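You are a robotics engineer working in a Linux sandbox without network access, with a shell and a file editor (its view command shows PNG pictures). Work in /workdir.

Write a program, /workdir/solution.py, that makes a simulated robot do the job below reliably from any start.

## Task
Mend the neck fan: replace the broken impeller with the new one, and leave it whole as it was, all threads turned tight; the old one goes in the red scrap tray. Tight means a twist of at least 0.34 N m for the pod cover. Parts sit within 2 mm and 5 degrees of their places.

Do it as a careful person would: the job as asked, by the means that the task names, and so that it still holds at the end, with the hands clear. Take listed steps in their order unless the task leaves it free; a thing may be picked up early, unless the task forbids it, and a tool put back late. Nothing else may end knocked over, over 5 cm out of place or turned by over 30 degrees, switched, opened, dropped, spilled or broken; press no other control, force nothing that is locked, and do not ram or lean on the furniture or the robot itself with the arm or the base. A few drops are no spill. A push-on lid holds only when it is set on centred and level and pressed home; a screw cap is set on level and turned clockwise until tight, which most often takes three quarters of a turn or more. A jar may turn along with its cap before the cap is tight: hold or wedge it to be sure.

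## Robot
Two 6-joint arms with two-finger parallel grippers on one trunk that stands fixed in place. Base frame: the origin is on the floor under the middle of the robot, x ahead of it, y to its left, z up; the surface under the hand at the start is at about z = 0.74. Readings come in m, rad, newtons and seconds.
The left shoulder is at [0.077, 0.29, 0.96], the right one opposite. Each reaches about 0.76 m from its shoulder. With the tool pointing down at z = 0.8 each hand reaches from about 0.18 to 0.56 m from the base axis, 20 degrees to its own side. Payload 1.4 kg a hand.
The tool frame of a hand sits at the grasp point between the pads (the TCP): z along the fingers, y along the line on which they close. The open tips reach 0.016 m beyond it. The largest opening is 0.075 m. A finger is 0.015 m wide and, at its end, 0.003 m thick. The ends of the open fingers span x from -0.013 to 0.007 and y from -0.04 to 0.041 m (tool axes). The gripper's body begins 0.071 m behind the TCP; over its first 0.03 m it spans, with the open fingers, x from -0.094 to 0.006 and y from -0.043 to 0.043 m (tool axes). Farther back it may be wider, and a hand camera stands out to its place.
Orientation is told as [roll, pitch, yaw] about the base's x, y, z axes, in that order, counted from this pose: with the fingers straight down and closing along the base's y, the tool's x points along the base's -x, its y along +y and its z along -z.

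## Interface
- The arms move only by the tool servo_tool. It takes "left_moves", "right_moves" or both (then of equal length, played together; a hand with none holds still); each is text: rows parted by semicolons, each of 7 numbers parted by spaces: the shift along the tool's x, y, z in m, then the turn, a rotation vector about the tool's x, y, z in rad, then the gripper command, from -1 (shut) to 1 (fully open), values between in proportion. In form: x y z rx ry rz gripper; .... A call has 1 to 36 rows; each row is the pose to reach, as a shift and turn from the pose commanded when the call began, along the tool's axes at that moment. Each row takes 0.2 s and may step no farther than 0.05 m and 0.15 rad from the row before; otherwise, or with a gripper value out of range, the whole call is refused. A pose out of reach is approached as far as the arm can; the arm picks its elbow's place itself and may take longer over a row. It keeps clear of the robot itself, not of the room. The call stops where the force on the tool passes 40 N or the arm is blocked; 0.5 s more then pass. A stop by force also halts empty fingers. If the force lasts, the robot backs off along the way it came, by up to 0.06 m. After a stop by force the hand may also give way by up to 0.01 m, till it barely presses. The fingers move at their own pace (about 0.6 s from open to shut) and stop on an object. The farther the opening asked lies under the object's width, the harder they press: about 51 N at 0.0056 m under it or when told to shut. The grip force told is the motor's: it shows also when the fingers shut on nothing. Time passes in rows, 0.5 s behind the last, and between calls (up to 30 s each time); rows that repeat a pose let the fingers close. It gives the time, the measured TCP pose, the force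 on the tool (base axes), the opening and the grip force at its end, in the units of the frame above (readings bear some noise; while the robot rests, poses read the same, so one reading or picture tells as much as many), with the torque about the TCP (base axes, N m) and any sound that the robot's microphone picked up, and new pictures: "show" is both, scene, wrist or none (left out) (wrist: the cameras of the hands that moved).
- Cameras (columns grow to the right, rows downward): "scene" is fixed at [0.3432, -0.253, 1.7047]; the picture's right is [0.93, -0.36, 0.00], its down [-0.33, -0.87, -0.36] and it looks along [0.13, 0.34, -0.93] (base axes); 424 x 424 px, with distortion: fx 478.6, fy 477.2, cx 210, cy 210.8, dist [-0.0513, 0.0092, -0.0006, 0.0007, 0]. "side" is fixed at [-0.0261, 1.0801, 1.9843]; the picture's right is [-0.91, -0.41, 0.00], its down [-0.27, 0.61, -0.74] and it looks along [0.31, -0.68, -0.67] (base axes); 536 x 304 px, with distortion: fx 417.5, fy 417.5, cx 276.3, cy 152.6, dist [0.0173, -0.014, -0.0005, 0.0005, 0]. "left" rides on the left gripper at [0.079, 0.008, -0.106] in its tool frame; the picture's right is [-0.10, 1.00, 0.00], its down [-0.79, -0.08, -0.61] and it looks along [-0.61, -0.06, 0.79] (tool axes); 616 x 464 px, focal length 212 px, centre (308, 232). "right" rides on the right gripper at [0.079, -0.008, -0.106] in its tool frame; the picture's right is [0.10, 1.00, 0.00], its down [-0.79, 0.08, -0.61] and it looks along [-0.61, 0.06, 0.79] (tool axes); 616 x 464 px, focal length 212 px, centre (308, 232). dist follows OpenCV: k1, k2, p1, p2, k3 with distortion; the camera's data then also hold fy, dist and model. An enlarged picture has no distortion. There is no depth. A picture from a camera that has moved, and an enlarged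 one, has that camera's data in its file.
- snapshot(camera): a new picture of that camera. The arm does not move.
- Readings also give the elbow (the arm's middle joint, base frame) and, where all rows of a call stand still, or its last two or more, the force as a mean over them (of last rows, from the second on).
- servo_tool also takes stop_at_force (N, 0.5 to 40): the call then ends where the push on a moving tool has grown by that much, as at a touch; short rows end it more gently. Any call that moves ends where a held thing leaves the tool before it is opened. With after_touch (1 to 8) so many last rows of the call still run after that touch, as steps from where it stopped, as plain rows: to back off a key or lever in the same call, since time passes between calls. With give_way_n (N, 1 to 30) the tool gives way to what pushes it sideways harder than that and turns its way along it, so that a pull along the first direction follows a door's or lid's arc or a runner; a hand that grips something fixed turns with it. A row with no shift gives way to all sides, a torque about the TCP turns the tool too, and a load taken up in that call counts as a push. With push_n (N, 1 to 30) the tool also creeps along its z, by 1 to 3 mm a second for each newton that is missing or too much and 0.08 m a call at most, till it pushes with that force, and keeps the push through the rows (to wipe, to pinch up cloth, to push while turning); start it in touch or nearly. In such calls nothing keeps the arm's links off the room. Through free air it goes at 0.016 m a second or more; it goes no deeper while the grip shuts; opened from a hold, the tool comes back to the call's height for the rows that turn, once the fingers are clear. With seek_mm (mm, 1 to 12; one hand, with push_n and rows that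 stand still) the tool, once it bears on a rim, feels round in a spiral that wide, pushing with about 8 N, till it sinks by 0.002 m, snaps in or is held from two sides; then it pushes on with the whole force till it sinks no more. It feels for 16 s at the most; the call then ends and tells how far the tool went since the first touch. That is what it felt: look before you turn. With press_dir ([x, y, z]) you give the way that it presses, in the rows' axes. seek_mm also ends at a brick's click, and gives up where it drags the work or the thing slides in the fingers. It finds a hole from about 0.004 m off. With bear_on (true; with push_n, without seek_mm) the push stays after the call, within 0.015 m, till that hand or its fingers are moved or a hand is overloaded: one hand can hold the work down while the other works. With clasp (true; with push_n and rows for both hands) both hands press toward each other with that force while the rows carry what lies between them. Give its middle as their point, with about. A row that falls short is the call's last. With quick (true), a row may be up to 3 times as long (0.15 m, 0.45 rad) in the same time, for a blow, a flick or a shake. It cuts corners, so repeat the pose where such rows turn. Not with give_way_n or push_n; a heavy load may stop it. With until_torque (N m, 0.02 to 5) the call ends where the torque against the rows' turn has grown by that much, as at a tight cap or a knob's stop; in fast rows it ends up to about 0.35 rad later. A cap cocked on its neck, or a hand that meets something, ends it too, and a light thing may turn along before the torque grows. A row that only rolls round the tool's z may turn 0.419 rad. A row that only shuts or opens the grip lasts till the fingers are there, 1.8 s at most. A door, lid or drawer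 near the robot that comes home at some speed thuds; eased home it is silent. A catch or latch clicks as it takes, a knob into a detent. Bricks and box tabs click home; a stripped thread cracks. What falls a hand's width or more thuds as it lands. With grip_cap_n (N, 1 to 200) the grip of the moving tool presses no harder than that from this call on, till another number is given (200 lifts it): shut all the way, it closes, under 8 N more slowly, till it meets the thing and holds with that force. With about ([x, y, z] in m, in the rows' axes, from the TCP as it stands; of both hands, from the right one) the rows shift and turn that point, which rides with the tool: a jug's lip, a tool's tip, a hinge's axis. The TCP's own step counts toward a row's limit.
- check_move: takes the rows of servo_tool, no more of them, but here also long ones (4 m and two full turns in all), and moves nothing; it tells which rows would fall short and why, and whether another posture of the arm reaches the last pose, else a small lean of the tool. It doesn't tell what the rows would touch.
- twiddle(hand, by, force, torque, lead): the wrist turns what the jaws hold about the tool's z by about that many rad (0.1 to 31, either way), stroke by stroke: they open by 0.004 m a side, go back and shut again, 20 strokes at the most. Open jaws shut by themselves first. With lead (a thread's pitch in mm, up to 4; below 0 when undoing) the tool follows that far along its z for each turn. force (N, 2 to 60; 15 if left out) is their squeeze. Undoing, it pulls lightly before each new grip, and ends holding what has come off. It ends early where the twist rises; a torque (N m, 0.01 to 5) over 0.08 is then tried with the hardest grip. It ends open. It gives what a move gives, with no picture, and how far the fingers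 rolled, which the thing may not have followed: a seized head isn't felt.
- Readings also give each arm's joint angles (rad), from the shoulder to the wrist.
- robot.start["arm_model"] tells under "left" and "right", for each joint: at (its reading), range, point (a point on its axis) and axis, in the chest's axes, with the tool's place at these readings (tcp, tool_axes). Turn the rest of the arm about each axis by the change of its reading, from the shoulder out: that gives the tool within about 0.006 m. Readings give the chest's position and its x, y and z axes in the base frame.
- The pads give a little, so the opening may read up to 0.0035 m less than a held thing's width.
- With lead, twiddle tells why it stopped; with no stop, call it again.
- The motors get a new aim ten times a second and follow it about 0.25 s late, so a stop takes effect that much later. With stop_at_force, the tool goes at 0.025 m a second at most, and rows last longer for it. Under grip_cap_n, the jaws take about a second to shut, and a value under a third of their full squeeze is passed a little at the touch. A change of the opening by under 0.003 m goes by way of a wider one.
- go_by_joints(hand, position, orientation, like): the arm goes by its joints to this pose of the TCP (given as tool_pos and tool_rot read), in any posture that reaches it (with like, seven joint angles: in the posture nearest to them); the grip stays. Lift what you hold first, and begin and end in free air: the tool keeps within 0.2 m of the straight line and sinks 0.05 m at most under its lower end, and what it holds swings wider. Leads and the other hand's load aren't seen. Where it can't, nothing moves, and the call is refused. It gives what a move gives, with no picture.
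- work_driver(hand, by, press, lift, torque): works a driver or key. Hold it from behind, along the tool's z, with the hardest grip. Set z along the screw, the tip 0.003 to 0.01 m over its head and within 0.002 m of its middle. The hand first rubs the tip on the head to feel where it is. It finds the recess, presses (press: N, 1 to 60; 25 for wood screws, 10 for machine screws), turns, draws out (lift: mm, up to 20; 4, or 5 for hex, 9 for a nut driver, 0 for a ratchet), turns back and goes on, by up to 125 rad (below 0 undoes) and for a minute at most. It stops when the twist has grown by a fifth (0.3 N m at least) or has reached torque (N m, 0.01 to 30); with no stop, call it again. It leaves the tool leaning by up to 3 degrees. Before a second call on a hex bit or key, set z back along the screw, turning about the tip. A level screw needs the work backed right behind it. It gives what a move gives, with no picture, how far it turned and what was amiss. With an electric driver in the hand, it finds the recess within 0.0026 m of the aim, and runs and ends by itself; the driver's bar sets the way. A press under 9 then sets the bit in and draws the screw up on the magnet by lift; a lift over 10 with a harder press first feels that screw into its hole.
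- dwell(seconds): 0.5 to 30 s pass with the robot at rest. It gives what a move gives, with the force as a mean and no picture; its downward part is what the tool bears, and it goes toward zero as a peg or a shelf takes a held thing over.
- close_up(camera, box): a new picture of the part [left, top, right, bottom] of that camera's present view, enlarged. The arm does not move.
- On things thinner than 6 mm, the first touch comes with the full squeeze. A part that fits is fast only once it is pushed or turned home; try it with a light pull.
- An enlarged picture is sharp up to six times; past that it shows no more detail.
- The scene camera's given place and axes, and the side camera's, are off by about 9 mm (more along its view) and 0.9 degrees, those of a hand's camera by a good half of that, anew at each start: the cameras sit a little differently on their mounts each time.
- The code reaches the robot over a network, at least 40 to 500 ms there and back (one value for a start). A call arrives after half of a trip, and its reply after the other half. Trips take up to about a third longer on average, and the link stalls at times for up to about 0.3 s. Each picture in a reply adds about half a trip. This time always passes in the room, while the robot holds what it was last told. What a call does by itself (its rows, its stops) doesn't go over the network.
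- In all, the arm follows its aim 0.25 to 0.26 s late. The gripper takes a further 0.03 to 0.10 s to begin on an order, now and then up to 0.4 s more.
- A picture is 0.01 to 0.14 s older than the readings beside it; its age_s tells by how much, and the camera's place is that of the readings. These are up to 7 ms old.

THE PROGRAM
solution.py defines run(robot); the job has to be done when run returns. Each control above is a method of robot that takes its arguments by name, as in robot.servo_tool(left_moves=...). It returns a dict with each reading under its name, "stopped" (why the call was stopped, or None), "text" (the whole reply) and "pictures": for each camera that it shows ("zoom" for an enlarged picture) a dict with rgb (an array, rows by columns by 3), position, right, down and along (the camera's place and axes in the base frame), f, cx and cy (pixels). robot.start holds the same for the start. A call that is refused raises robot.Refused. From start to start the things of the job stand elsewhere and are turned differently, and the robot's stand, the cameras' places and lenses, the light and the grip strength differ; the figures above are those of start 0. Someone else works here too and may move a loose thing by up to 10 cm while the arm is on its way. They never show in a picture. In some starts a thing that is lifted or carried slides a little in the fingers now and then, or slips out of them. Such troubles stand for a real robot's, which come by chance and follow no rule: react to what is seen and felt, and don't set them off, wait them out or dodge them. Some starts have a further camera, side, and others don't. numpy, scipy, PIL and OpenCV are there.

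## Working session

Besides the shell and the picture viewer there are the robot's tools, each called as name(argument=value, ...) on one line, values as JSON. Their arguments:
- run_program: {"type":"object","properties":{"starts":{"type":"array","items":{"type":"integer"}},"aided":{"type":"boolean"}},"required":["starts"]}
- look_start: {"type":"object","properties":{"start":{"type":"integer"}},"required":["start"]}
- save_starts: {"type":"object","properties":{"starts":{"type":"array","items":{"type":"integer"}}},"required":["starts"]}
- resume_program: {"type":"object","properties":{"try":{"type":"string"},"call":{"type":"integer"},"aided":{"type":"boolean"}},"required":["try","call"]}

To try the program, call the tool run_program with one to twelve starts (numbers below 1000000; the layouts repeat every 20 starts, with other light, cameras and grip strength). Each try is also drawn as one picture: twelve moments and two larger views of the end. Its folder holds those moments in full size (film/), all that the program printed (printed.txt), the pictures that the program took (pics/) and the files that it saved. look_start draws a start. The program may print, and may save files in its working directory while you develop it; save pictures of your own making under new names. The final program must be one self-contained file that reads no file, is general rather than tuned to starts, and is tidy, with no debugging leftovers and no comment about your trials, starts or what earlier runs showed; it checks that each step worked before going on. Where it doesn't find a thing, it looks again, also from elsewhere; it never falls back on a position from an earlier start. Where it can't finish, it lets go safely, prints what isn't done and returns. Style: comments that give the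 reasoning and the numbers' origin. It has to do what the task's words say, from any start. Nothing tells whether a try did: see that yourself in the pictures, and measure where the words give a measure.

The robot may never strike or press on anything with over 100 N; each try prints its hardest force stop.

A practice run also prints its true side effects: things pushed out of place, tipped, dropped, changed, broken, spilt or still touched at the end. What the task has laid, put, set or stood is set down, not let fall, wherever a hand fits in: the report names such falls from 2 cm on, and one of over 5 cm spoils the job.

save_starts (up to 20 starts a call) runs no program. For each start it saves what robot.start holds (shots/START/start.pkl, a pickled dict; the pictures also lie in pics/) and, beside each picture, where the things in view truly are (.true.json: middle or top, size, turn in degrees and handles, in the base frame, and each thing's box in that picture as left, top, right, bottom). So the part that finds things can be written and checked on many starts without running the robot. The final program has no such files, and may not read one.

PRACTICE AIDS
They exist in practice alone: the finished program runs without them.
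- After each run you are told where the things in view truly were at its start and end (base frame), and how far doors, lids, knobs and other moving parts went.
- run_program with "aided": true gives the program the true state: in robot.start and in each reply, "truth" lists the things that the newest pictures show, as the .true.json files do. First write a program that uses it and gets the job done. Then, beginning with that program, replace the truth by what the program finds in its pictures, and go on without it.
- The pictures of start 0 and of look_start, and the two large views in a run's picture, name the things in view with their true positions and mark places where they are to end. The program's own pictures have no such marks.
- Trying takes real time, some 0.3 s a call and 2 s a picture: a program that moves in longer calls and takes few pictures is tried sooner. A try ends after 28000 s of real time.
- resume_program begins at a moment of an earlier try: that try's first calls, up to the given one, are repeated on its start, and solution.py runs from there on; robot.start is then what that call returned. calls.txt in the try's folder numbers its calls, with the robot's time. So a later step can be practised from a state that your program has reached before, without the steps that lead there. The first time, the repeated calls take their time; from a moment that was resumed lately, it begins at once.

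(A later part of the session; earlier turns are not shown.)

```bash
cd /workdir; cat src/30_arm.py
```

```text
# ---------------------------------------------------------------- the arms

JOINTS = [0, 1, 3, 4, 5, 6]  # the third of the seven readings is a joint that never moves
OPENING = 0.075
PLAY = 0.12 * DEG  # a joint's play: the tool lies about 1 mm off, by the way that it last moved


def hand_at(x, y, z, yaw, lean):
    """The tool pose that puts the fingertips' lowest corner here, the fingers pointing outward by lean."""
    return upright(x, y, z, yaw) @ pose(turn((0, -lean, 0)) @ FINGERS_DOWN) @ shift(*-(HEEL if lean < 0 else TIP))


def raised(matrix, height):
    return shift(0, 0, height) @ matrix


class Arm:
    """One arm, moved in true poses.

    The readings are off by degrees. Nearly all of that is a fixed offset in each joint, so the true
    tool pose is taken as  shift(base) . chain(readings + offsets) . nudge(tool),  and these fifteen
    numbers are fitted to every pose at which the hand's camera has seen the fan's board."""

    PRIOR = np.r_[np.array([2, 1.5, 1.5, 2.5, 2.5, 3.5]) * DEG, 0.02, 0.02, 0.003, [0.4 * DEG] * 3, [0.8 * MM] * 3]

    def __init__(self, robot, side):
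        self.robot, self.side = robot, side
        model = robot.start["arm_model"][side]
        self.zero = np.array(model["at"])[JOINTS]
        self.limits = np.array(model["range"])[JOINTS]
        self.pivots = np.array(model["point"])[JOINTS]
        self.axes = np.array(model["axis"])[JOINTS]
        self.axes /= norm(self.axes, axis=1)[:, None]
        self.chest = pose(np.array(robot.start["chest axes"]).T, robot.start["chest position"])
        left, _, right = np.linalg.svd(np.array(model["tool_axes"]).T)
        self.home = pose(left @ right, model["tcp"])
        self.foot = apply(self.chest, self.pivots[0])[:2]
        self.forget()
        self.sounds = ""  # what was heard since the fingers last shut
        self.take(robot.start)
        self.command = self.read
        self.trust = 1
        self.grip = 1.0
        self.mount = inv(self.read) @ View(robot.start["pictures"][side]).camera
        self.white = None
        self.parked = False
        self.held, self.grasp = None, None  # the part in the fingers, and its pose in the tool's axes

    def forget(self):
        self.errors, self.doubt, self.sightings = np.zeros(15), np.diag(self.PRIOR ** 2), []

    def take(self, reply):
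        rotation = Rotation.from_euler("xyz", reply[self.side + "_tool_rot"]).as_matrix() @ FINGERS_DOWN
        self.read = pose(rotation, reply[self.side + "_tool_pos"])
        # The pose is told more finely than the joint angles are, so the angles are solved from it.
        self.joints = self.solve(self.read, np.array(reply[self.side + "_joint angles"])[JOINTS])[0]
        self.width = reply[self.side + "_grip_width"]
        self.force = np.array(reply[self.side + "_contact_force"])
        self.twist = reply[self.side + "_moment"][2]
        self.stopped = reply.get("stopped")
        self.sounds += " ".join(row for row in reply.get("text", "").splitlines() if row.startswith("heard"))

    def chain(self, joints):
        """The tool's pose, and how each joint nudges it (6 x 6, in the tool's axes)."""
        link, axes, pivots = self.chest, [], []
        for axis, pivot, angle in zip(self.axes, self.pivots, joints - self.zero):
            axes.append(link[:3, :3] @ axis)
            pivots.append(apply(link, pivot))
            rotation = turn(axis * angle)
            link = link @ pose(rotation, pivot - rotation @ pivot)
        tool = link @ self.home
        axes = np.array(axes)
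        levers = np.cross(axes, tool[:3, 3] - np.array(pivots))
        return tool, np.c_[axes @ tool[:3, :3], levers @ tool[:3, :3]].T

    def solve(self, goal, seed):
        """Joint angles for a tool pose, and whether they reach it."""
        joints, scale = np.array(seed, float), np.array([0.2, 0.2, 0.2, 1, 1, 1])
        for _ in range(25):
            tool, slope = self.chain(joints)
            miss, slope = gap(tool, goal) * scale, slope * scale[:, None]
            if norm(miss) < 1e-5:
                return joints, True
            step = np.linalg.solve(slope.T @ slope + 1e-6 * np.eye(6), slope.T @ miss)
            joints = np.clip(joints + step * min(1, 0.5 / np.abs(step).max()), *self.limits.T)
        return joints, False

    def true_pose(self, joints, errors=None):
        """The true tool pose at these readings, and its slope with the fifteen errors."""
        errors = self.errors if errors is None else errors
        tool, slope = self.chain(joints + errors[:6])
        by_base = np.r_[np.zeros((3, 3)), tool[:3, :3].T]
        return shift(*errors[6:9]) @ tool @ nudge(errors[9:]), np.c_[slope, by_base, np.eye(6)]

    def readings_for(self, goal, seed):
        joints, reached = self.solve(shift(*-self.errors[6:9]) @ goal @ inv(nudge(self.errors[9:])), seed + self.errors[:6])
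        return joints - self.errors[:6], reached

    @property
    def tool(self):
        return self.true_pose(self.joints)[0]

    @staticmethod
    def scatter(slope):
        """Covariance of the tool's pose that the fifteen errors do not explain."""
        return PLAY ** 2 * slope[:, :6] @ slope[:, :6].T + spread(*[0.1 * DEG] * 3, *[0.3 * MM] * 3)

    def expect(self):
        tool, slope = self.true_pose(self.joints)
        return tool, slope @ self.doubt @ slope.T + self.scatter(slope)

    def learn(self, tool, information):
        """Fits the errors anew, with this sighting of the tool's true pose among the last forty."""
        self.sightings = self.sightings[-39:] + [(self.joints, tool, inv(information + 1e-3 * np.eye(6)))]
        for _ in range(3):
            total = np.diag(self.PRIOR ** -2.0)
            pull = -total @ self.errors
            for joints, seen, covariance in self.sightings:
                tool, slope = self.true_pose(joints)
                miss, weight = gap(tool, seen), inv(covariance + self.scatter(slope))
                if len(self.sightings) > 3:
                    weight = weight / (1 + miss @ weight @ miss / 40)
                total, pull = total + slope.T @ weight @ slope, pull + slope.T @ weight @ miss
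            self.doubt = inv(total)
            self.errors = self.errors + self.doubt @ pull

    def heading(self, place):
        """The yaw at which the fingers point straight away from the arm's foot."""
        return float(np.arctan2(place[1] - self.foot[1], place[0] - self.foot[0]))

    def reaches(self, *tools):
        """Whether the arm reaches these poses with 15 mm to spare, short of its joints' stops."""
        for tool in tools:
            heading = self.heading(tool[:3, 3])
            joints, reached = self.readings_for(upright(0, 0, 0, heading) @ shift(15 * MM, 0, 0)
                                                @ upright(0, 0, 0, -heading) @ tool, self.zero)
            if not reached or (np.abs(joints[:, None] - self.limits).min(1)[3:] < 5 * DEG).any():
                return False
        return True

    def move(self, way, rest=1, free=True, **options):
        """Goes through true tool poses, a row each, and repeats the last row rest times.

        Rows count from the robot's last command, which is not told. self.command is the reading at
        which that command lets the arm rest, and every move through free air corrects it."""
        rows, last, seed = [], self.command, self.joints
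        for goal in way:
            seed, reached = self.readings_for(goal, seed)
            if not reached:
                raise Trouble("a pose is out of the %s arm's reach" % self.side)
            rows += line(last, self.chain(seed)[0], 0.045, 0.14)
            last = rows[-1]
        rows += [last] * rest
        self.stopped = None
        while rows and not self.stopped:
            batch, rows = rows[:36], rows[36:]
            text = "; ".join(" ".join("%.6f" % value for value in (*step[3:], *step[:3], self.grip))
                             for step in (gap(self.command, row) for row in batch))
            self.take(self.robot.servo_tool(**{self.side + "_moves": text}, **options))
            self.command = batch[-1]
        self.parked = False
        miss = gap(self.command, self.read)
        if self.stopped or "push_n" in options:
            self.command, self.trust = self.read, 0
        elif free and way:
            self.trust = min(self.trust + 1, 3) if norm(miss[3:]) < 4 * MM else 1
            self.command = self.command @ nudge(miss / self.trust)
        if self.held and self.width < 2 * self.held.radius - 6 * MM:  # the pads give by 3.5 mm at most
            part, self.held = self.held, None
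            part.place, part.lost = (self.tool @ self.grasp)[:3, 3], True
            raise Trouble("the %s slipped out of the fingers" % part.name)

    def go(self, goal, step=0.03):
        """Goes straight to a pose through free air, and makes sure that it is there."""
        for _ in range(3):
            self.move(line(self.tool, goal, step))
            if norm(gap(self.tool, goal)[3:]) < 5 * MM:
                return
            if self.stopped and norm(self.force) > 25:
                break
        raise Trouble("the %s hand is held up on its way" % self.side)

    def travel(self, goal, height):
        """Goes up, across with the tool's middle at this height or more, and down."""
        start = self.tool
        first, second = (raised(end, max(0, height - end[2, 3])) for end in (start, goal))
        way = line(start, first, 0.015) + [first] + line(first, second) + [second] + line(second, goal, 0.015)
        self.move(way)
        if norm(gap(self.tool, goal)[3:]) > 5 * MM:
            self.go(raised(self.tool, max(0, height - self.tool[2, 3])))
            self.go(second)
            self.go(goal)

    def aside(self, distance):
        """A shift across the arm's heading, which its first joint makes alone."""
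        heading = self.heading(self.tool[:3, 3])
        return shift(-distance * np.sin(heading), distance * np.cos(heading), 0)

    def settle(self, goal):
        """Comes to a pose from above and from one side, so that play and friction always lie the same way."""
        back = self.aside(-3.5 * MM) @ raised(goal, 4 * MM)
        self.move(line(self.tool, back, 0.015) + [back, raised(goal, 3 * MM), goal])

    def press(self, force, rows=5, **options):
        down = [float(value) for value in self.read[:3, :3].T @ -UP]
        self.move([], rest=rows, push_n=force, press_dir=down, **options)

    def open(self, width=OPENING):
        self.held, self.grip = None, 2 * width / OPENING - 1
        self.move([], rest=2)

    def shut(self, force):
        self.grip, self.sounds = -1.0, ""
        self.move([], rest=4, grip_cap_n=force)

    def look(self, point=None, radius=None):
        """The hand camera's whole view, or a close-up that shows so much round a point."""
        if point is None:
            picture = self.robot.snapshot(camera=self.side)["pictures"][self.side]
        else:
            x, y, depth = apply(inv(self.tool @ self.mount), point)
            half = np.clip(212 * radius / depth, 39, 231) * np.array([616 / 464, 1])  # 39: six times enlarged
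            middle = np.clip(212 * np.array([x, y]) / depth + [308, 232], half, [616, 464] - half)
            box = [float(value) for value in (*(middle - half), *(middle + half))]
            picture = self.robot.close_up(camera=self.side, box=box)["pictures"]["zoom"]
        view = View(picture, self.white)
        view.camera = self.tool @ self.mount
        for solid in hand_solids(self.width):
            view.hide(apply(self.tool, solid))
        return view
```

```bash
cd /workdir; sed -n 1,430p src/40_job.py
```

```text
# ---------------------------------------------------------------- the parts

class Part:
    """A round part. Its axes have their origin in the middle of its underside.

    seat is that origin's height in the pod's axes. The fingertips' corner takes the part depth under
    its top and back before its axis, with the fingers open by opening, and squeezes with force."""

    def __init__(self, name, marks, radius, height, seat, depth, back, opening, force):
        self.name, self.marks, self.radius, self.height, self.seat = name, marks, radius * MM, height * MM, seat * MM
        self.depth, self.back, self.opening, self.force = depth * MM, back * MM, opening * MM, force
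        self.place = None  # where it was last seen or left
        self.yaw = 0.0
        self.fitted = False  # whether it is on the pod
        self.lost = False  # whether it has slipped out of a hand and not been seen since

    def tool(self, place, yaw, lean):
        """The tool pose that grips the part where it stands upright."""
        return upright(*place, yaw) @ hand_at(-self.back, 0, self.height - self.depth, 0, lean)

    def solid(self, matrix):
        return apply(matrix, np.r_[ring(self.radius, 0, 24).points, ring(self.radius, self.height, 24).points])


# Leaning the fingers outward lengthens the reach and gives the camera a good view into the pod,
# but it lowers the camera; so the first lean that serves is taken.
LEANS = np.array([20, 24, 28, 32, 14, 36, 8, 40]) * DEG
TRAVEL = 0.85  # the empty hand crosses over the fan boxes with its middle this high
# How far a thing may be from where it is thought to be: three turns, then three shifts.
STANDING = spread(0.5 * DEG, 0.5 * DEG, 1e-4, 5 * MM, 5 * MM, 2 * MM)
ROLLED = spread(0.5 * DEG, 0.5 * DEG, 15 * DEG, 5 * MM, 5 * MM, 2 * MM)
ON_SHAFT = spread(1 * DEG, 1 * DEG, 1e-4, 0.5 * MM, 0.5 * MM, 4 * MM)
SLID = spread(0.5 * DEG, 2 * DEG, 1e-4, 2 * MM, 0.5 * MM, 2 * MM)  # the pads fix only what lies across them
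UNMOVED = spread(0.1 * DEG, 0.1 * DEG, 1e-4, 0.1 * MM, 0.1 * MM, 0.1 * MM)
GOOD = 0.55  # share of a thing's marks that must lie on edges: true fits have 0.6 to 0.95
# The twist reads up to 0.14 N m while the thread runs and up to 0.5 N m over its last 30 degrees; then the thread
# stops dead. This reading is only reached at that stop, and less the wrist's friction it is well over the 0.34 asked.
TIGHT = 0.62
PITCH = 4 * MM
STILL_FAST = 120 * DEG  # the thread lets go about 160 degrees from tight


class Job:
    def __init__(self, robot):
        self.robot = robot
        self.arms = [Arm(robot, "right"), Arm(robot, "left")]
        # The knob stands only 8 mm proud of the impeller, and the impeller 9 mm proud of the pod's neck.
        self.cover = Part("cover", cover_marks, 30, 24, 0, depth=15, back=5, opening=75, force=40)
        self.knob = Part("knob", knob_marks, 6.5, 21, -1, depth=7, back=3, opening=18, force=35)
        self.old = Part("broken impeller", impeller_marks, 20, 24, -12, depth=7, back=3, opening=52, force=15)
        self.new = Part("new impeller", impeller_marks, 20, 24, -12, depth=9.5, back=3, opening=52, force=15)
        self.fallen = Part("fallen knob", lying_knob_marks, 6.5, 13, 0, depth=10.5, back=0, opening=26, force=25)
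        self.parts = [self.cover, self.knob, self.old, self.new]
        self.fan = self.pod = self.other_pod = self.tray = None
        self.undone = 0  # how far the cover has been unscrewed
        self.shown = self.bare = np.zeros(GRID.shape[:2], bool)  # cells that any view has shown, and shown bare

    # ------------------------------------------------------------ getting to know the bench

    def park(self, arm):
        if not arm.parked:
            arm.travel(hand_at(0.26, 1.2 * arm.foot[1], 0.94, 0, 10 * DEG), TRAVEL)
            arm.parked = True

    def use(self, arm):
        """Only one hand is at the fan at a time, but for holding it down."""
        for other in self.arms:
            if other is not arm:
                self.park(other)
        return arm

    def vantage(self, arm, place, height, yaw, least_lean=0):
        """A pose from which the camera, so high over the bench, has this place above the fingertips in its view."""
        for lean in np.arange(least_lean, 41 * DEG, 5 * DEG):
            tool = hand_at(0, 0, 0, yaw, lean)
            away = height * np.tan(lean + 18 * DEG)
            eye = np.array([place[0] - away * np.cos(yaw), place[1] - away * np.sin(yaw), BENCH + height])
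            tool = shift(*(eye - (tool @ arm.mount)[:3, 3])) @ tool
            if arm.reaches(tool):
                return tool
        return None

    def find_fan(self):
        """Finds the fan's board roughly; its axes are from then on the frame in which both arms are measured."""
        def views():
            yield View(self.robot.snapshot(camera="scene")["pictures"]["scene"])
            for y in (0.05, -0.1, 0.2):
                for arm in self.arms:
                    tool = self.vantage(arm, (0.5, y), 0.36, arm.heading((0.5, y)) / 2)
                    if tool is not None:
                        self.use(arm).travel(tool, TRAVEL)
                        yield arm.look()

        for arm in self.arms:
            arm.forget()
            self.park(arm)
        for view in views():
            score, self.fan = search_board(view)
            note("board", score, self.fan[:2, 3], yaw_of(self.fan))
            if score > 0.4:  # the board scores 0.6 to 0.9 in full view, other things 0.2 at most
                return
        raise Trouble("the neck fan was not found")

    def sight_board(self, arm):
        """Measures the hand's true pose by the board, and learns the arm's errors from it. False: no good fit."""
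        def fit_from(start, reaches):
            fit = Fit(lambda x: inv(tool @ nudge(x) @ arm.mount) @ self.fan, 2 * doubt, board_finder(view), reaches, start)
            fit.surprise = fit.x @ inv(doubt) @ fit.x  # about 6 on average: one for each unknown
            return fit

        view = arm.look()
        tool, doubt = arm.expect()
        fits = [fit_from(None, (15, 8, 5, 3, 2))]
        # At first the hand may be tilted by degrees, which puts the board out of the fit's reach.
        for x, y in [] if arm.sightings else [(0, 0), (4, 0), (-4, 0), (0, 4), (0, -4)]:
            tilted = pose(turn((x * DEG, y * DEG, 0)) @ tool[:3, :3], tool[:3, 3])
            view.camera = tilted @ arm.mount
            fits.append(fit_from(gap(tool, self.fan @ inv(search_board(view)[1]) @ tilted), (25, 15, 8, 5, 3, 2)))
        fit = max(fits, key=lambda fit: sum(fit.hits) - fit.surprise)
        note("sight", arm.side, fit.hits, fit.x[:3] / DEG, fit.x[3:] / MM, round(fit.surprise, 1), [sum(fit.hits) for fit in fits], draw=(view, fit))
        if sum(fit.hits) < 70 or fit.hits[4] < 12 or fit.surprise > 30:  # the screws' marks tell a true fit best
            return False
        arm.white = view.white
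        arm.learn(tool @ nudge(fit.x), fit.information)
        view.camera = tool @ nudge(fit.x) @ arm.mount
        self.free_cells(view)
        return True

    def seat_camera(self, arm):
        """Finds how the camera sits on the hand. False: the fingers could not be made out."""
        arm.white = arm.look().white
        view = arm.look(arm.tool[:3, 3], 0.048)
        view.hidden[:] = 0
        fit = fit_mount(view, arm.mount, arm.width)
        note("mount", arm.side, fit.hits, fit.x[:3] / DEG, fit.x[3:] / MM, draw=(view, fit))
        if fit.hits[0] >= 45:  # of 76 marks
            arm.mount = inv(fit.pose)
        return fit.hits[0] >= 45

    def calibrate(self, arm):
        """Learns the arm's errors from views of the board; the hand stays high until two of them agree."""
        middle, seated = apply(self.fan, (0.03, 0, 0)), False
        high = (0.27, 0.3, 5), (0.26, 1, 20), (0.3, 0, 0), (0.25, 0.6, 12), (0.28, -0.2, 10)
        low = (0.2, -0.3, 12), (0.17, 0.4, 18), (0.2, 1, 25), (0.22, 0, 20)
        for views, wanted in ((high, 2), (low, 5)):
            for height, part, lean in views:
                tool = self.vantage(arm, middle, height, part * arm.heading(middle), lean * DEG)
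                if tool is None or len(arm.sightings) >= wanted:
                    continue
                self.use(arm).travel(tool, TRAVEL)
                seated = seated or self.seat_camera(arm)
                if seated and not self.sight_board(arm) and len(arm.sightings) == 1:
                    arm.forget()
                    self.sight_board(arm)
            if len(arm.sightings) < 2:
                raise Trouble("the %s hand's camera could not make out the fan's board" % arm.side)

    def lookouts(self, middle):
        """Wide views of the bench from above, first of this place and then of those round it."""
        for x, y in ((0, 0), (0.12, 0), (0, 0.15), (0, -0.13), (-0.08, 0), (0.1, 0.2), (0.1, -0.15)):
            place = middle[:2] + np.array([x, y])
            for arm in sorted(self.arms, key=lambda arm: norm(arm.foot - place) - 0.1 * (not arm.parked)):
                tool = self.vantage(arm, place, 0.32, arm.heading(place) / 2)
                if tool is not None:
                    arm.grip = 1.0
                    self.use(arm).travel(tool, TRAVEL)
                    view = arm.look()
                    self.free_cells(view)
                    yield arm, view
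                    break

    def find_tag(self):
        """The pod to mend is the one on whose side of the band the red NG tag sticks."""
        x, y = np.mgrid[-0.015:0.015:0.001, -0.015:0.015:0.001]
        patches = [apply(self.fan, np.c_[x.ravel() + TAG_X, y.ravel() + side * POD_Y, np.full(x.size, 0.775)])
                   for side in (-1, 1)]
        for arm, _ in self.lookouts(apply(self.fan, (TAG_X, 0, 0))):
            view = arm.look(np.mean(patches, axis=(0, 1)), 0.1)
            reds = [sample(view.scarlet, view.pixels(apply(inv(view.camera), patch))).mean() for patch in patches]
            note("tag", np.array(reds) * 100, draw=(view,))
            if max(reds) > 0.03 and max(reds) > 3 * min(reds):  # the tag's red covers about a tenth of its patch
                side = -1 if reds[0] > reds[1] else 1
                self.pod, self.other_pod = (apply(self.fan, (0, y * POD_Y, SHOULDER)) for y in (side, -side))
                return
        raise Trouble("the NG tag was not found")

    def find_tray(self):
        for _, view in self.lookouts(self.pod + (0.05, -0.15, 0) if self.tray is None else self.tray[:3, 3]):
            score, tray = search_tray(view)
            note("tray", score, tray[:2, 3], yaw_of(tray) / DEG, draw=(view,))
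            if score > 0.55:  # 0.7 to 0.9 in full view
                self.tray = tray
                return view
        raise Trouble("the red tray was not found")

    def ground(self, x, y):
        """The height on which a part stands here."""
        if self.tray is not None and (np.abs(apply(inv(self.tray), (x, y, 0))[:2]) < TRAY_SIZE / 2).all():
            return TRAY_FLOOR
        return BOARD_TOP if fan_outlines(*apply(inv(self.fan), (x, y, 0))[:2])[0] < 0 else BENCH

    def search(self, part):
        """Looks over the bench until it has seen the part standing upright."""
        for arm, view in self.lookouts(self.pod + (-0.05, -0.06, 0) if part.place is None else part.place):
            places = likely_places(view, part.marks, self.ground)
            note("likely", part.name, [(round(float(score), 2), place[:2].round(3)) for score, place in places[:4]], draw=(view,))
            for place in [place for score, place in places[:4] if score > 0.25]:
                found = self.locate(arm, part, place, GOOD if part is self.knob else 0.4)  # from afar, rims blur
                if found is not None and abs(found[2] - self.ground(*found[:2])) < 6 * MM:
                    part.place = np.r_[found[:2], self.ground(*found[:2])]
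                    return
                if part is self.knob and self.knob_lies_at(arm, place):
                    self.stand_knob_up()
                    return
        raise Trouble("the %s was not found" % part.name)

    def knob_lies_at(self, arm, place):
        """Whether the knob lies on its side near this place. Its chamfer tells which end is its top."""
        view = arm.look(place + self.knob.radius * UP, 0.024)
        fit = max((fit_thing(view, lying_knob_marks, upright(*place, yaw), ROLLED, span=14 * MM)
                   for yaw in np.arange(0, 360, 30) * DEG), key=lambda fit: sum(fit.hits))
        note("lying", fit.place[:3, 3] / MM, yaw_of(fit.place) / DEG, fit.hits, round(fit.share, 2), draw=(view, fit))
        self.fallen.place, self.fallen.yaw = np.r_[fit.place[:2, 3], place[2]], yaw_of(fit.place)
        return fit.share > GOOD and sum(fit.hits) > 40

    # ------------------------------------------------------------ room to move

    def free_cells(self, view):
        """The cells that this view shows bare, or that it hides and an earlier one showed bare."""
        bare, shown = from_above(view, bare_bench(view), BENCH)
        self.shown, self.bare = self.shown | shown, self.bare | (bare > 0.5)
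        return np.where(shown, bare > 0.5, self.bare)

    def relief(self, but):
        """The height of whatever stands on each cell, but for one part."""
        board, band, _ = fan_outlines(*np.moveaxis(apply(inv(self.fan), on_level(0)), -1, 0)[:2])
        heights = np.select([band < 0.014, board < 0], [BAND_TOP, BOARD_TOP], BENCH)
        if self.tray is not None:
            heights[(np.abs(apply(inv(self.tray), on_level(0))[..., :2]) < TRAY_SIZE / 2).all(-1)] = TRAY_RIM
        discs = [(self.pod, 0.034, SHOULDER + SHAFT_TOP), (self.other_pod, 0.034, FAN_TOP)]
        discs += [(part.place, part.radius, part.place[2] + part.height)
                  for part in self.parts if part is not but and part.place is not None]
        for middle, radius, top in discs:
            heights = np.maximum(heights, top * (norm(GRID - middle[:2], axis=2) < radius))
        # What has never been seen bare, and is too wide (60 mm) to be the strip behind something, counts as a box.
        unknown = ndimage.binary_opening(self.shown & ~self.bare & (heights == BENCH), np.ones((20, 20)))
        return np.where(unknown, BOX_TOP, heights)

    def parking(self, arm, free):
        """The free spot near the pod where the arm can stand its part with most room for the fingers."""
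        room = ndimage.distance_transform_edt(free & (self.relief(arm.held) == BENCH)) * CELL - arm.held.radius
        cost = np.where(room > 0.012, norm(GRID - self.pod[:2], axis=2) + 6 * np.maximum(0, 0.028 - room)
                        + 0.3 * norm(GRID - arm.foot, axis=2), np.inf)
        note("parking", arm.held.name, plan=(free, cost))
        for index in np.argsort(cost, axis=None)[:6000:40]:
            cell = np.unravel_index(index, cost.shape)
            spot = np.r_[GRID[cell], BENCH]
            tool = self.holding(arm, spot, arm.heading(spot))
            if np.isfinite(cost[cell]) and arm.reaches(tool, raised(tool, 0.06)):
                return spot
        raise Trouble("there is no free spot for the %s" % arm.held.name)

    def swing(self, arm, lean):
        """The first and last yaw of the longest stroke, up to 80 degrees, in which the arm can turn the cover."""
        ends = []
        for way in (-1, 1):
            yaw = arm.heading(self.pod)
            for _ in range(8):
                if not arm.reaches(raised(self.cover.tool(self.pod, yaw + way * 5 * DEG, lean), 0.03)):
                    break
                yaw += way * 5 * DEG
            ends.append(yaw)
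        return ends

    def choose(self, part, goals=(), arms=None):
        """The arm, yaw and lean with which to take a part where it is and to stand it at the goals, or None."""
        def serves(arm, lean, place, yaw):
            tool = part.tool(place, yaw, lean)
            return arm.reaches(tool, raised(tool, TRAVEL - tool[2, 3]))

        heights = ndimage.maximum_filter(self.relief(part), 3)
        hand, choices = hand_points(part.opening), []
        for arm in arms or self.arms:
            for rank, lean in enumerate(LEANS):
                if not all(serves(arm, lean, goal, arm.heading(goal)) for goal in goals):
                    continue
                cost = rank + 5 * max(norm(arm.foot - place[:2]) for place in (part.place, *goals))
                if part is self.cover:
                    cost -= np.ptp(self.swing(arm, lean)) / (12 * DEG)
                for yaw in np.arange(-75, 76, 15) * DEG * (not part.fitted):
                    points = apply(part.tool(part.place, arm.heading(part.place) + yaw, lean), hand)
                    crowding = np.maximum(0, heights[cells_at(points)] - points[:, 2]).sum() * (not part.fitted)
                    choices.append((cost + abs(yaw) / (20 * DEG) + crowding / MM, arm, arm.heading(part.place) + yaw, lean))
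        for cost, arm, yaw, lean in sorted(choices, key=lambda choice: choice[0]):
            if serves(arm, lean, part.place, yaw):
                note("choice", part.name, arm.side, (yaw - arm.heading(part.place)) / DEG, lean / DEG, cost, relief=heights)
                return arm, yaw, lean
        return None

    # ------------------------------------------------------------ close-ups

    def locate(self, arm, part, place, share=GOOD):
        """The place of a part that stands upright near this one, or None."""
        view = arm.look(place + part.height / 2 * UP, part.radius + 0.014)
        fits = []
        for rise in np.array([0, 3, -3, 6, -6]) * MM:  # far from the board, the hand's height is less sure
            if not fits or fits[-1].share < 0.7:
                fits.append(fit_thing(view, part.marks, upright(*(place + rise * UP), part.yaw),
                                      ROLLED if part is self.fallen else STANDING, span=12 * MM))
        fit = max(fits, key=lambda fit: sum(fit.hits))
        note("locate", part.name, fit.place[:3, 3] / MM, fit.hits, round(fit.share, 2), tint(view, fit.pose), draw=(view, fit))
        if fit.share < share or fit.hits[0] < 0.7 * share * fit.edges[0].shown or sum(fit.hits) < 40:
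            return None
        if part in (self.old, self.new) and (tint(view, fit.pose) > TAN) != (part is self.old):
            return None
        return fit.place[:3, 3]

    def check_grasp(self, arm, view, margin):
        """Measures how the held part lies in the fingers, and hides it from later fits in this view.

        The new fit replaces the old one if it finds so many times more of the outline."""
        part, guess = arm.held, arm.tool @ arm.grasp
        kept = fit_thing(view, part.marks, guess, UNMOVED, span=0)
        fit = max((fit_thing(view, part.marks, guess @ nudge([0, tilt, 0, 0, 0, 0]), SLID, (0, 2), 7 * MM)
                   for tilt in (0, -2.5 * DEG, 2.5 * DEG)), key=lambda fit: sum(fit.hits))
        note("grasp", part.name, gap(guess, fit.place)[1] / DEG, gap(guess, fit.place)[3:] / MM, sum(kept.hits), sum(fit.hits), round(fit.share, 2), draw=(view, fit))
        if fit.share > GOOD and sum(fit.hits) > margin * sum(kept.hits):
            arm.grasp = inv(arm.tool) @ fit.place
        view.hide(part.solid(arm.tool @ arm.grasp))
        view.gradients.clear()
        return fit.share > GOOD

    def look_at_hand(self, arm):
        """Measures the grasp anew; this is exact only where nothing with edges lies close behind the part."""
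        view = arm.look(apply(arm.tool @ arm.grasp, arm.held.height / 2 * UP), arm.held.radius + 0.014)
        return self.check_grasp(arm, view, 0.9)

    def see_pod(self, arm):
        """Measures the open pod, and in the same picture the part in the hand."""
        view = arm.look(self.pod + 0.009 * UP, 0.048)
        if arm.held:
            self.check_grasp(arm, view, 1.35)
        fit = max((fit_thing(view, marks, shift(*self.pod), STANDING) for marks in (pod_marks, shaded_pod_marks)),
                  key=lambda fit: sum(fit.hits))
        note("pod", fit.place[:3, 3] / MM, fit.x[:2] / DEG, fit.hits, round(fit.share, 2), draw=(view, fit))
        if fit.share < GOOD or sum(fit.hits) < 30:
            raise Trouble("the pod could not be made out")
        self.pod = fit.place[:3, 3]
        return view

    def over_pod(self, arm):
        """How high the held part's underside is in the pod's axes."""
        return (arm.tool @ arm.grasp)[2, 3] - self.pod[2]

    def height_on_shaft(self, arm, part):
        """How far over its seat a part stands on the shaft, or None where it is not seen there."""
        view, marks = self.see_pod(arm), knob_top_marks if part is self.knob else impeller_top_marks
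        fit = fit_thing(view, marks, shift(*(self.pod + part.seat * UP)), ON_SHAFT, (0, 2), 6 * MM)
        note("seat", part.name, fit.x[3:] / MM, tilt_of(fit.place) / DEG, fit.share, draw=(view, fit))
        return fit.x[5] if fit.share > 0.4 and norm(fit.x[3:5]) < 2.5 * MM else None

    # ------------------------------------------------------------ handling

    def hover(self, arm, goal, wanted, tolerance):
        """Brings the hand to the pose that wanted() measures, and returns the aim that brings it there.

        Every move ends about 0.5 mm off at random, so the aim is a mean over several approaches."""
        arm.trust = 0
        for count in range(1, 9):
            arm.settle(goal)
            measured = wanted()
            if measured is None:
                return None
            change, miss = gap(goal, measured), (measured - arm.tool)[:3, 3]
            goal = goal @ nudge(change / (min(count, 3) if norm(change[3:]) < 1.5 * MM else 1))
            note("hover", miss / MM)
            if count > 1 and norm(miss[:2]) < tolerance * (1 + 0.1 * count) and abs(miss[2]) < 1.5 * MM:
                break
        return goal

    def sink(self, arm, goal, depth, step=3 * MM):
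        """Goes straight down from a hover. The first joint eases back into its play, so it passes no jitter on."""
        arm.move(line(goal, arm.aside(-0.7 * MM) @ raised(goal, -depth), step), free=False)

    def measure(self, arm, part):
        """Updates where a part is. False: it is no longer there."""
        if part.fitted and part is not self.cover:
            self.see_pod(arm)
            part.place = self.pod + part.seat * UP
            return True
        place = self.locate(arm, part, part.place)
        if place is not None:
            part.place = place
        return place is not None

    def close_on(self, arm, part, yaw):
        """Shuts the fingers; they hold the part if they stop at its width."""
        arm.shut(part.force)
        note("shut", arm.width, arm=arm)
        if abs(arm.width - 2 * part.radius) > 4 * MM:
            arm.open(part.opening)
            return False
        arm.held, arm.grasp = part, inv(arm.tool) @ upright(*part.place, yaw)
        arm.grasp[1, 3] = 0  # the fingers centre it
        return True

    def grip(self, part, arm, yaw, lean):
        """Lowers the open fingers round a part and shuts them. False: it is not there."""
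        def wanted():
            return raised(part.tool(part.place, yaw, lean), above) if self.measure(arm, part) else None

        above, leeway = part.depth + 4 * MM, np.array([2.2, 2.2, 1.4 if part is self.knob else 2.2]) * MM
        arm.grip = 2 * part.opening / OPENING - 1
        self.use(arm).travel(raised(part.tool(part.place, yaw, lean), above + 0.012), TRAVEL)
        goal = wanted()
        for _ in range(4):
            if goal is not None:
                goal = self.hover(arm, goal, wanted, 0.8 * MM if part is self.knob else 1.2 * MM)
            if goal is None:
                return False
            self.sink(arm, goal, above)
            seen = wanted()
            miss = np.inf if seen is None else np.abs((raised(arm.tool, above) - seen)[:3, 3] / leeway).max()
            note("round", seen is not None and (raised(arm.tool, above) - seen)[:3, 3] / MM)
            if miss < 1 and self.close_on(arm, part, yaw):
                return True
            arm.go(goal, 5 * MM)
        raise Trouble("the %s could not be gripped" % part.name)
```

```bash
cd /workdir; sed -n 431,860p src/40_job.py
```

```text
    def holding(self, arm, place, yaw):
        """The tool pose that stands the held part upright at this place."""
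        return upright(*place, yaw) @ inv(arm.grasp)

    def carry(self, arm, place, yaw):
        """Carries the held part to a place, slowly and just clear of what is on the way: a slip is then a short fall."""
        heights = ndimage.maximum_filter(self.relief(arm.held), 2 * int((arm.held.radius + 0.02) / CELL) + 1)
        start, goal = arm.tool @ arm.grasp, upright(*place, yaw)
        way = [start] + line(start, goal, 0.015)
        floors = np.maximum(heights[cells_at(np.array(way)[:, :3, 3])], TRAY_RIM) + 7 * MM
        floors = np.maximum(ndimage.maximum_filter1d(floors, 3), min(start[2, 3], place[2]))
        way = [raised(stand, floor - stand[2, 3]) for stand, floor in zip(way, floors)]
        way = line(start, way[0], 0.01) + way + [way[-1]] + line(way[-1], goal, 0.01)
        note("carry", floors / MM)
        arm.move([stand @ inv(arm.grasp) for stand in way])
        if norm(gap(arm.tool @ arm.grasp, goal)[3:]) > 8 * MM:
            raise Trouble("the %s is held up on its way" % arm.held.name)

    def look_under(self, arm, place):
        """Carries the held part over a place, and takes a wide view of what lies there."""
        self.carry(arm, np.r_[place[:2], TRAY_RIM + 0.012], arm.heading(place))
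        view = arm.look()
        view.hide(arm.held.solid(arm.tool @ arm.grasp))
        return view

    def set_down(self, arm, place):
        """Stands the held part, which is over this place, on the level ground there and takes the hand away."""
        part, yaw = arm.held, arm.heading(place)
        self.look_at_hand(arm)
        arm.go(self.holding(arm, place + 4 * MM * UP, yaw), 5 * MM)
        arm.press(2, rows=7)
        part.place = np.r_[(arm.tool @ arm.grasp)[:2, 3], place[2]]
        note("set", part.name, ((arm.tool @ arm.grasp)[:3, 3] - place) / MM, arm=arm)
        arm.open(max(part.opening, 2 * part.radius + 0.012))
        arm.go(raised(arm.tool, part.depth + 0.012), 5 * MM)

    def put_aside(self, arm):
        """Stands the held part on a spot that is still bare when the hand gets there."""
        free = self.bare
        for _ in range(5):
            spot = self.parking(arm, free)
            view = self.look_under(arm, spot)
            free = self.free_cells(view)
            taken = (~free[norm(GRID - spot[:2], axis=2) < arm.held.radius + 0.01]).mean()
            note("spot", spot[:2], taken, draw=(view,))
            if taken < 0.1:
                self.set_down(arm, spot)
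                return
        raise Trouble("there is no free spot for the %s" % arm.held.name)

    def fetch(self, part, goal):
        """Takes up a loose part with an arm that can bring it to the goal; returns that arm and its lean."""
        for _ in range(6):
            direct = self.choose(part, [goal])
            choice = direct or self.choose(part)
            if choice is None:
                raise Trouble("the %s is out of reach" % part.name)
            if not self.grip(part, *choice):
                self.search(part)
                continue
            arm, _, lean = choice
            arm.go(raised(arm.tool, 0.012), 4 * MM)
            if direct:
                return arm, lean
            self.put_aside(arm)  # nearer to the pod, where the other arm can take it
        raise Trouble("the %s could not be picked up" % part.name)

    def stand_knob_up(self):
        """Takes the fallen knob with the fingers leaning one way, and puts it down with them leaning the other.

        The hand clears the bench from -32 to 42 degrees of lean, and the knob rights itself from 30 degrees off.
        Where the arm cannot lean so far as the knob lies, it is only laid down anew where it can."""
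        def room_for(arm, tool):
            points = apply(tool, hand_points(fallen.opening))
            return ((points[:, 2] > heights[cells_at(points)] - 2 * MM).all()
                    and arm.reaches(tool, raised(tool, TRAVEL - tool[2, 3])))

        def grips(place, top, leans):
            for (lean, last), arm, yaw in product(np.array(leans) * DEG, self.arms, (top, top + np.pi)):
                lifts_top = (last > lean) == (yaw == top)
                if (lifts_top or last == lean) and room_for(arm, fallen.tool(place, yaw, lean)):
                    yield arm, yaw, lean, last

        knob, fallen, heights = self.knob, self.fallen, ndimage.maximum_filter(self.relief(self.knob), 3)
        swings, level = [(-32, 42), (42, -32), (-24, 42), (34, -32)], [(lean, lean) for lean in (10, 20, 0, 30)]
        knob.place = fallen.place
        arm, yaw, lean, last = next(grips(fallen.place, fallen.yaw, swings + level), None) or self.out_of_reach(fallen)
        note("stand", arm.side, (yaw - arm.heading(fallen.place)) / DEG, lean / DEG, last / DEG, relief=heights)
        if not self.grip(fallen, arm, yaw, lean):
            return
        in_hand = inv(arm.tool) @ upright(*fallen.place, fallen.yaw) @ LYING
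        turns = sorted(np.arange(-100, 101, 20) * DEG, key=abs)
        for x, y, turned in product((0, -0.04, -0.08), (0, -0.04, 0.04), turns):
            spot = np.r_[fallen.place[:2] + (x, y), BENCH]
            tool = hand_at(*spot, yaw + turned, last)
            tool = raised(tool, BENCH + 4 * MM - knob.solid(tool @ in_hand)[:, 2].min())
            if (heights[norm(GRID - spot[:2], axis=2) < 0.02].max() == BENCH and room_for(arm, tool)
                    and (last != lean or any(grips(spot, fallen.yaw + turned, swings)))):
                note("put", x, y, turned / DEG)
                arm.travel(tool, FAN_TOP + 0.03)
                arm.press(2, rows=7)
                note("stood", tilt_of(arm.tool @ in_hand) / DEG, knob.solid(arm.tool @ in_hand)[:, 2].min() / MM, tt(self.robot.snapshot(camera=arm.side)), arm=arm)
                knob.place = np.r_[(arm.tool @ in_hand)[:2, 3], BENCH]
                arm.open(fallen.opening)
                arm.go(raised(arm.tool, 0.025), 5 * MM)
                return
        raise Trouble("there is no room to stand the knob up")

    def aim_at_pod(self, arm, yaw, height, tolerance):
        """Centres the held part over the pod, with its underside at this height in the pod's axes."""
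        def wanted():
            self.see_pod(arm)
            return self.holding(arm, self.pod + height * UP, yaw)

        part = arm.held
        self.carry(arm, self.pod + 0.038 * UP, yaw)  # so high, the camera sees it clear of the impeller's blades
        if not self.look_at_hand(arm):
            raise Trouble("the %s has turned in the fingers" % part.name)
        depth = part.height - apply(inv(arm.grasp), TIP)[2]
        note("depth", depth / MM)
        if not 0.5 * part.depth < depth < part.depth + (1.8 * MM if part is self.knob else 4 * MM):
            raise Trouble("the %s has slid in the fingers" % part.name)
        return self.hover(arm, wanted(), wanted, tolerance)

    def onto_shaft(self, arm):
        """Threads the held part 4 mm onto the shaft. Its hole catches the tip from about 1 mm off."""
        for _ in range(5):
            goal = self.aim_at_pod(arm, arm.heading(self.pod), SHAFT_TOP + 2.5 * MM, 0.6 * MM)
            self.sink(arm, goal, 6.5 * MM, 2.5 * MM)
            self.see_pod(arm)
            note("onto", ((arm.tool @ arm.grasp)[:3, 3] - self.pod - SHAFT_TOP * UP) / MM, arm=arm)
            if self.over_pod(arm) < SHAFT_TOP - 1.5 * MM:
                return
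            arm.go(raised(goal, 0.01), 4 * MM)
        raise Trouble("the %s does not go onto the shaft" % arm.held.name)

    def twist(self, arm, angle, pitch, middle):
        """Screws the hand about the upright through this place, in rows of up to 7 degrees."""
        axis, start = shift(middle[0], middle[1], 0), arm.true_pose(arm.solve(arm.command, arm.joints)[0])[0]
        angles = np.linspace(0, angle, int(abs(angle) / (7 * DEG)) + 2)[1:]
        arm.move([axis @ upright(0, 0, pitch * angle / (2 * np.pi), angle) @ inv(axis) @ start for angle in angles],
                 free=arm.held is None)

    def regrip(self, arm, back, yaw, lean):
        """Lets go of the cover on the pod, turns back and takes it again at this yaw."""
        cover = self.cover
        arm.open()
        self.twist(arm, back, 0, cover.place)
        if not self.measure(arm, cover):
            raise Trouble("the cover is not level on the pod")
        arm.go(cover.tool(cover.place, yaw, lean), 3 * MM)
        if not self.close_on(arm, cover, yaw):
            raise Trouble("the cover could not be gripped again")

    def hold_down(self, arm):
        """Bears with shut fingers on the other pod's near edge, leaning away from the hand that works."""
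        toward = (self.pod - self.other_pod) / norm(self.pod - self.other_pod)
        x, y, _ = self.other_pod + 0.018 * toward
        arm.grip = -1.0
        for aside in (16 * DEG, 26 * DEG):
            away = shift(x, y, FAN_TOP + 6 * MM) @ pose(turn(aside * np.cross(toward, UP)))
            tools = (away @ hand_at(0, 0, 0, arm.heading((x, y)), lean) for lean in LEANS)
            tool = next((tool for tool in tools if arm.reaches(tool, raised(tool, 0.04))), None)
            if tool is None:
                continue
            arm.travel(shift(*(0.012 * UP - 0.04 * toward)) @ tool, TRAVEL)
            arm.move(line(arm.tool, raised(tool, 0.006), 0.01) + [tool])
            if norm(gap(arm.tool, tool)[3:]) < 6 * MM:
                arm.press(20, rows=8, bear_on=True)
                note("hold", arm.force, arm=arm)
                if arm.force[2] > 12:
                    return
        raise Trouble("the fan could not be held down")

    # ------------------------------------------------------------ the steps

    def get_ready(self):
        self.find_fan()
        for arm in self.arms[::-1]:
            self.calibrate(arm)
        self.find_tag()
        for part in (self.cover, self.knob, self.old):
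            part.place, part.fitted = self.pod + part.seat * UP, True
        self.find_tray()
        self.search(self.new)

    def take_cover_off(self):
        cover = self.cover
        if not cover.fitted:
            return
        arm, _, lean = self.choose(cover) or self.out_of_reach(cover)
        first, last = self.swing(arm, lean)
        if not self.grip(cover, arm, first, lean):
            raise Trouble("the cover was not found on the pod")
        while self.undone < 540 * DEG:
            # A loose cover may tip when it is let go of, so a whole stroke is kept for the thread's end.
            stroke = min(last - first, STILL_FAST - self.undone) if self.undone < STILL_FAST - DEG else last - first
            self.twist(arm, stroke, PITCH, cover.place)
            self.undone += stroke
            note("undo", self.undone / DEG, arm.twist, arm=arm)
            if self.undone > STILL_FAST + DEG and self.lifts_off(arm):
                cover.fitted = False
                self.put_aside(arm)
                return
            self.regrip(arm, -stroke, first, lean)
        raise Trouble("the cover does not come off")

    def lifts_off(self, arm):
        """Tries the cover with a short lift: it is free if the pod's neck comes into sight under it."""
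        start = arm.tool
        arm.move(line(start, raised(start, 0.01), 2 * MM), free=False)
        try:
            self.see_pod(arm)
            note("lift", self.over_pod(arm) / MM, arm=arm)
            if self.over_pod(arm) > NECK_TOP + 1.5 * MM:
                return True
        except Trouble:
            pass
        arm.move(line(arm.tool, start, 2 * MM), free=False)
        return False

    def take_knob_off(self):
        """The knob sits so fast that it would lift the whole fan, so the other hand holds the fan down."""
        knob = self.knob
        if not knob.fitted:
            return
        arm, holder = self.arms if self.pod[1] < self.other_pod[1] else self.arms[::-1]
        self.grip(knob, *(self.choose(knob, arms=[arm]) or self.out_of_reach(knob)))
        self.hold_down(holder)
        start = arm.tool
        arm.move(line(start, raised(start, 0.014), 1.5 * MM))
        note("pull", arm.sounds, arm=arm)
        if "pop" not in arm.sounds:  # a knob that only stood on the shaft comes off silently
            self.see_pod(arm)
            if self.over_pod(arm) < SHAFT_TOP + 2 * MM:
                arm.go(start, 2 * MM)
                raise Trouble("the knob does not come off")
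        knob.fitted = False
        arm.go(raised(arm.tool, 0.01), 4 * MM)
        self.park(holder)
        self.put_aside(arm)

    def scrap_old(self):
        old = self.old
        for _ in range(3):
            view = self.find_tray()
            if not old.fitted and holds_tan(view, self.tray):
                return
            goal = apply(self.tray, TRAY_FLOOR * UP)
            if old.fitted:
                choice = self.choose(old, [goal]) or self.choose(old) or self.out_of_reach(old)
                self.grip(old, *choice)
                arm, old.fitted = choice[0], False
                arm.go(raised(arm.tool, 0.025), 3 * MM)
            else:
                arm, _ = self.fetch(old, goal)
            self.into_tray(arm)
        raise Trouble("the broken impeller is not in the tray")

    def into_tray(self, arm):
        """Follows the tray, should it be moved, until the held part is seen over its middle."""
        for _ in range(5):
            goal = apply(self.tray, TRAY_FLOOR * UP)
            view = self.look_under(arm, goal)
            score, tray = search_tray(view)
            note("under", score, (tray[:2, 3] - goal[:2]) / MM, yaw_of(tray) / DEG, draw=(view,))
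            if score < 0.2:  # the hand hides up to two thirds of it
                break
            self.tray = tray
            if norm(tray[:2, 3] - goal[:2]) < 0.012:
                self.set_down(arm, goal)
                return
        raise Trouble("the tray is no longer where it was")

    def fit_new(self):
        new = self.new
        if not new.fitted:
            arm, _ = self.fetch(new, self.pod)
            self.onto_shaft(arm)
            # The fingertips must stay over the neck, or they would catch in it on opening; the rest it slides alone.
            room = apply(arm.tool, TIP)[2] - (self.pod[2] + NECK_TOP + 3.5 * MM)
            arm.move(line(arm.tool, raised(arm.tool, -min(room, self.over_pod(arm) - new.seat - MM)), 3 * MM), free=False)
            self.see_pod(arm)
            note("in", self.over_pod(arm) / MM, arm=arm)
            if self.over_pod(arm) > SHAFT_TOP - 8 * MM:
                raise Trouble("the new impeller sticks on the shaft")
            arm.open(new.opening)
            new.place, new.fitted = self.pod + new.seat * UP, True
            arm.go(raised(arm.tool, 0.02), 5 * MM)
            height = self.height_on_shaft(arm, new)
            if height is None or height > 5 * MM:  # the knob pushes it down the last millimetres
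                raise Trouble("the new impeller is not on its seat")

    def fit_knob(self):
        knob = self.knob
        if knob.fitted:
            arm = self.fingertips_over_knob()
        else:
            knob.depth = 6 * MM  # with the knob home, the fingertips must be over the impeller, or they wedge in it
            arm, _ = self.fetch(knob, self.pod)
            self.onto_shaft(arm)
            knob.place, knob.fitted = self.pod + knob.seat * UP, True
        for force in (5, 10, 15, 22):
            if "snap" not in arm.sounds:
                arm.press(force, rows=6)
                note("press", force, arm=arm)
        arm.open(knob.opening - MM)
        arm.go(raised(arm.tool, 0.02), 5 * MM)
        height = self.height_on_shaft(arm, knob)
        snapped = arm.sounds.rfind("snap") > arm.sounds.rfind("pop")
        if not (snapped if height is None else height < (2 * MM if snapped else MM)):
            raise Trouble("the knob is not home")

    def fingertips_over_knob(self):
        """Brings shut fingers just over the knob that stands on the shaft, and returns their arm."""
        def wanted():
            self.see_pod(arm)
            return upright(*(self.pod + top * UP), yaw) @ hand_at(-2 * MM, 0, 0, 0, lean)

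        knob = self.knob
        arm, yaw, lean = self.choose(knob) or self.out_of_reach(knob)
        top = SHAFT_TOP + knob.height + 2 * MM
        self.use(arm).travel(raised(knob.tool(knob.place, yaw, lean), 0.03), TRAVEL)
        arm.shut(knob.force)
        self.hover(arm, wanted(), wanted, 0.8 * MM)
        return arm

    def put_cover_on(self):
        cover = self.cover
        if cover.fitted:
            arm, _, lean = self.choose(cover) or self.out_of_reach(cover)
            first, last = self.swing(arm, lean)
            if not self.grip(cover, arm, last, lean):
                raise Trouble("the cover is not level on the pod")
        else:
            arm, lean = self.fetch(cover, self.pod)
            first, last = self.swing(arm, lean)
            self.sink(arm, self.aim_at_pod(arm, last, NECK_TOP + 3.5 * MM, 0.7 * MM), 3.5 * MM)
            arm.press(3)
            note("on neck", ((arm.tool @ arm.grasp)[:3, 3] - self.pod) / MM, tilt_of(arm.tool @ arm.grasp) / DEG, arm=arm)
            cover.place, cover.fitted = self.pod, True
        yaw, turned, step = last, 0, 10 * DEG
        while arm.twist < TIGHT:
            if turned > 400 * DEG:  # it is tight after about 100
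                raise Trouble("the cover does not tighten")
            if yaw - step < first:
                self.regrip(arm, last - yaw, last, lean)
                yaw = last
            self.twist(arm, -step, PITCH, cover.place)
            yaw, turned = yaw - step, turned + step
            if arm.twist > 0.18:  # against the stop, each degree adds 0.15 N m
                step = 2 * DEG
            note("tw", round(turned / DEG), arm.twist)
        arm.open()
        arm.go(raised(arm.tool, 0.025), 5 * MM)
        place = self.locate(arm, cover, self.pod)
        note("cover seat", place is not None and (place - self.pod) / MM)
        if place is None or place[2] - self.pod[2] > 3.5 * MM:
            raise Trouble("the cover is not down on its seat")

    @staticmethod
    def out_of_reach(part):
        raise Trouble("the %s is out of reach" % part.name)

    def free_hands(self):
        """Leaves a fitted part on the pod, stands a loose one on the bench, and takes both hands away."""
        for arm in self.arms:
            if arm.held and arm.held.fitted:
                arm.open(arm.held.opening)
        for arm in sorted(self.arms, key=lambda arm: arm.held is not None):
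            if arm.held:
                self.put_aside(arm)
            self.park(arm)

    def find_lost(self):
        """Finds what has slipped: back on the pod, if it fell from just over that, or else on the bench."""
        for part in self.parts:
            if part.lost:
                part.fitted = norm(part.place[:2] - self.pod[:2]) < 0.02
                if part.fitted:
                    part.place = self.pod + part.seat * UP
                    arm, yaw, lean = self.choose(part) or self.out_of_reach(part)
                    arm.grip = 1.0
                    self.use(arm).travel(raised(part.tool(part.place, yaw, lean), part.depth + 0.02), TRAVEL)
                    seen = self.locate(arm, part, part.place) if part is self.cover else self.height_on_shaft(arm, part)
                    part.fitted = seen is not None
                if not part.fitted:
                    self.search(part)
                part.lost = False

    def attempt(self, step):
        """Whether a step works at one of four tries; each of them starts with free hands."""
        for count in range(4):
            try:
                if count:
                    self.free_hands()
                    self.find_lost()
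                step()
                return True
            except (Trouble, self.robot.Refused) as trouble:
                print("Mishap:", trouble)
                note("TROUBLE", trouble, tt(self.robot.snapshot(camera="scene")))
        return False


def run(robot):
    job = Job(robot)
    job.robot = job.arms[0].robot = job.arms[1].robot = Counter(robot)  # note(
    steps = [("find the fan, the tray and the new impeller", job.get_ready),
             ("unscrew the pod's cover", job.take_cover_off),
             ("pull the knob off", job.take_knob_off),
             ("put the broken impeller in the tray", job.scrap_old),
             ("put the new impeller on the shaft", job.fit_new),
             ("press the knob home", job.fit_knob),
             ("screw the cover tight", job.put_cover_on),
             ("see that the broken impeller is still in the tray", job.scrap_old)]
    while steps and job.attempt(steps[0][1]):
        steps.pop(0)
        save('c%d' % (7 - len(steps)), job)  # note(
    if not job.attempt(job.free_hands):
        steps.append(("take the hands away", None))
    for words, _ in steps:
        print("Not done:", words)
```

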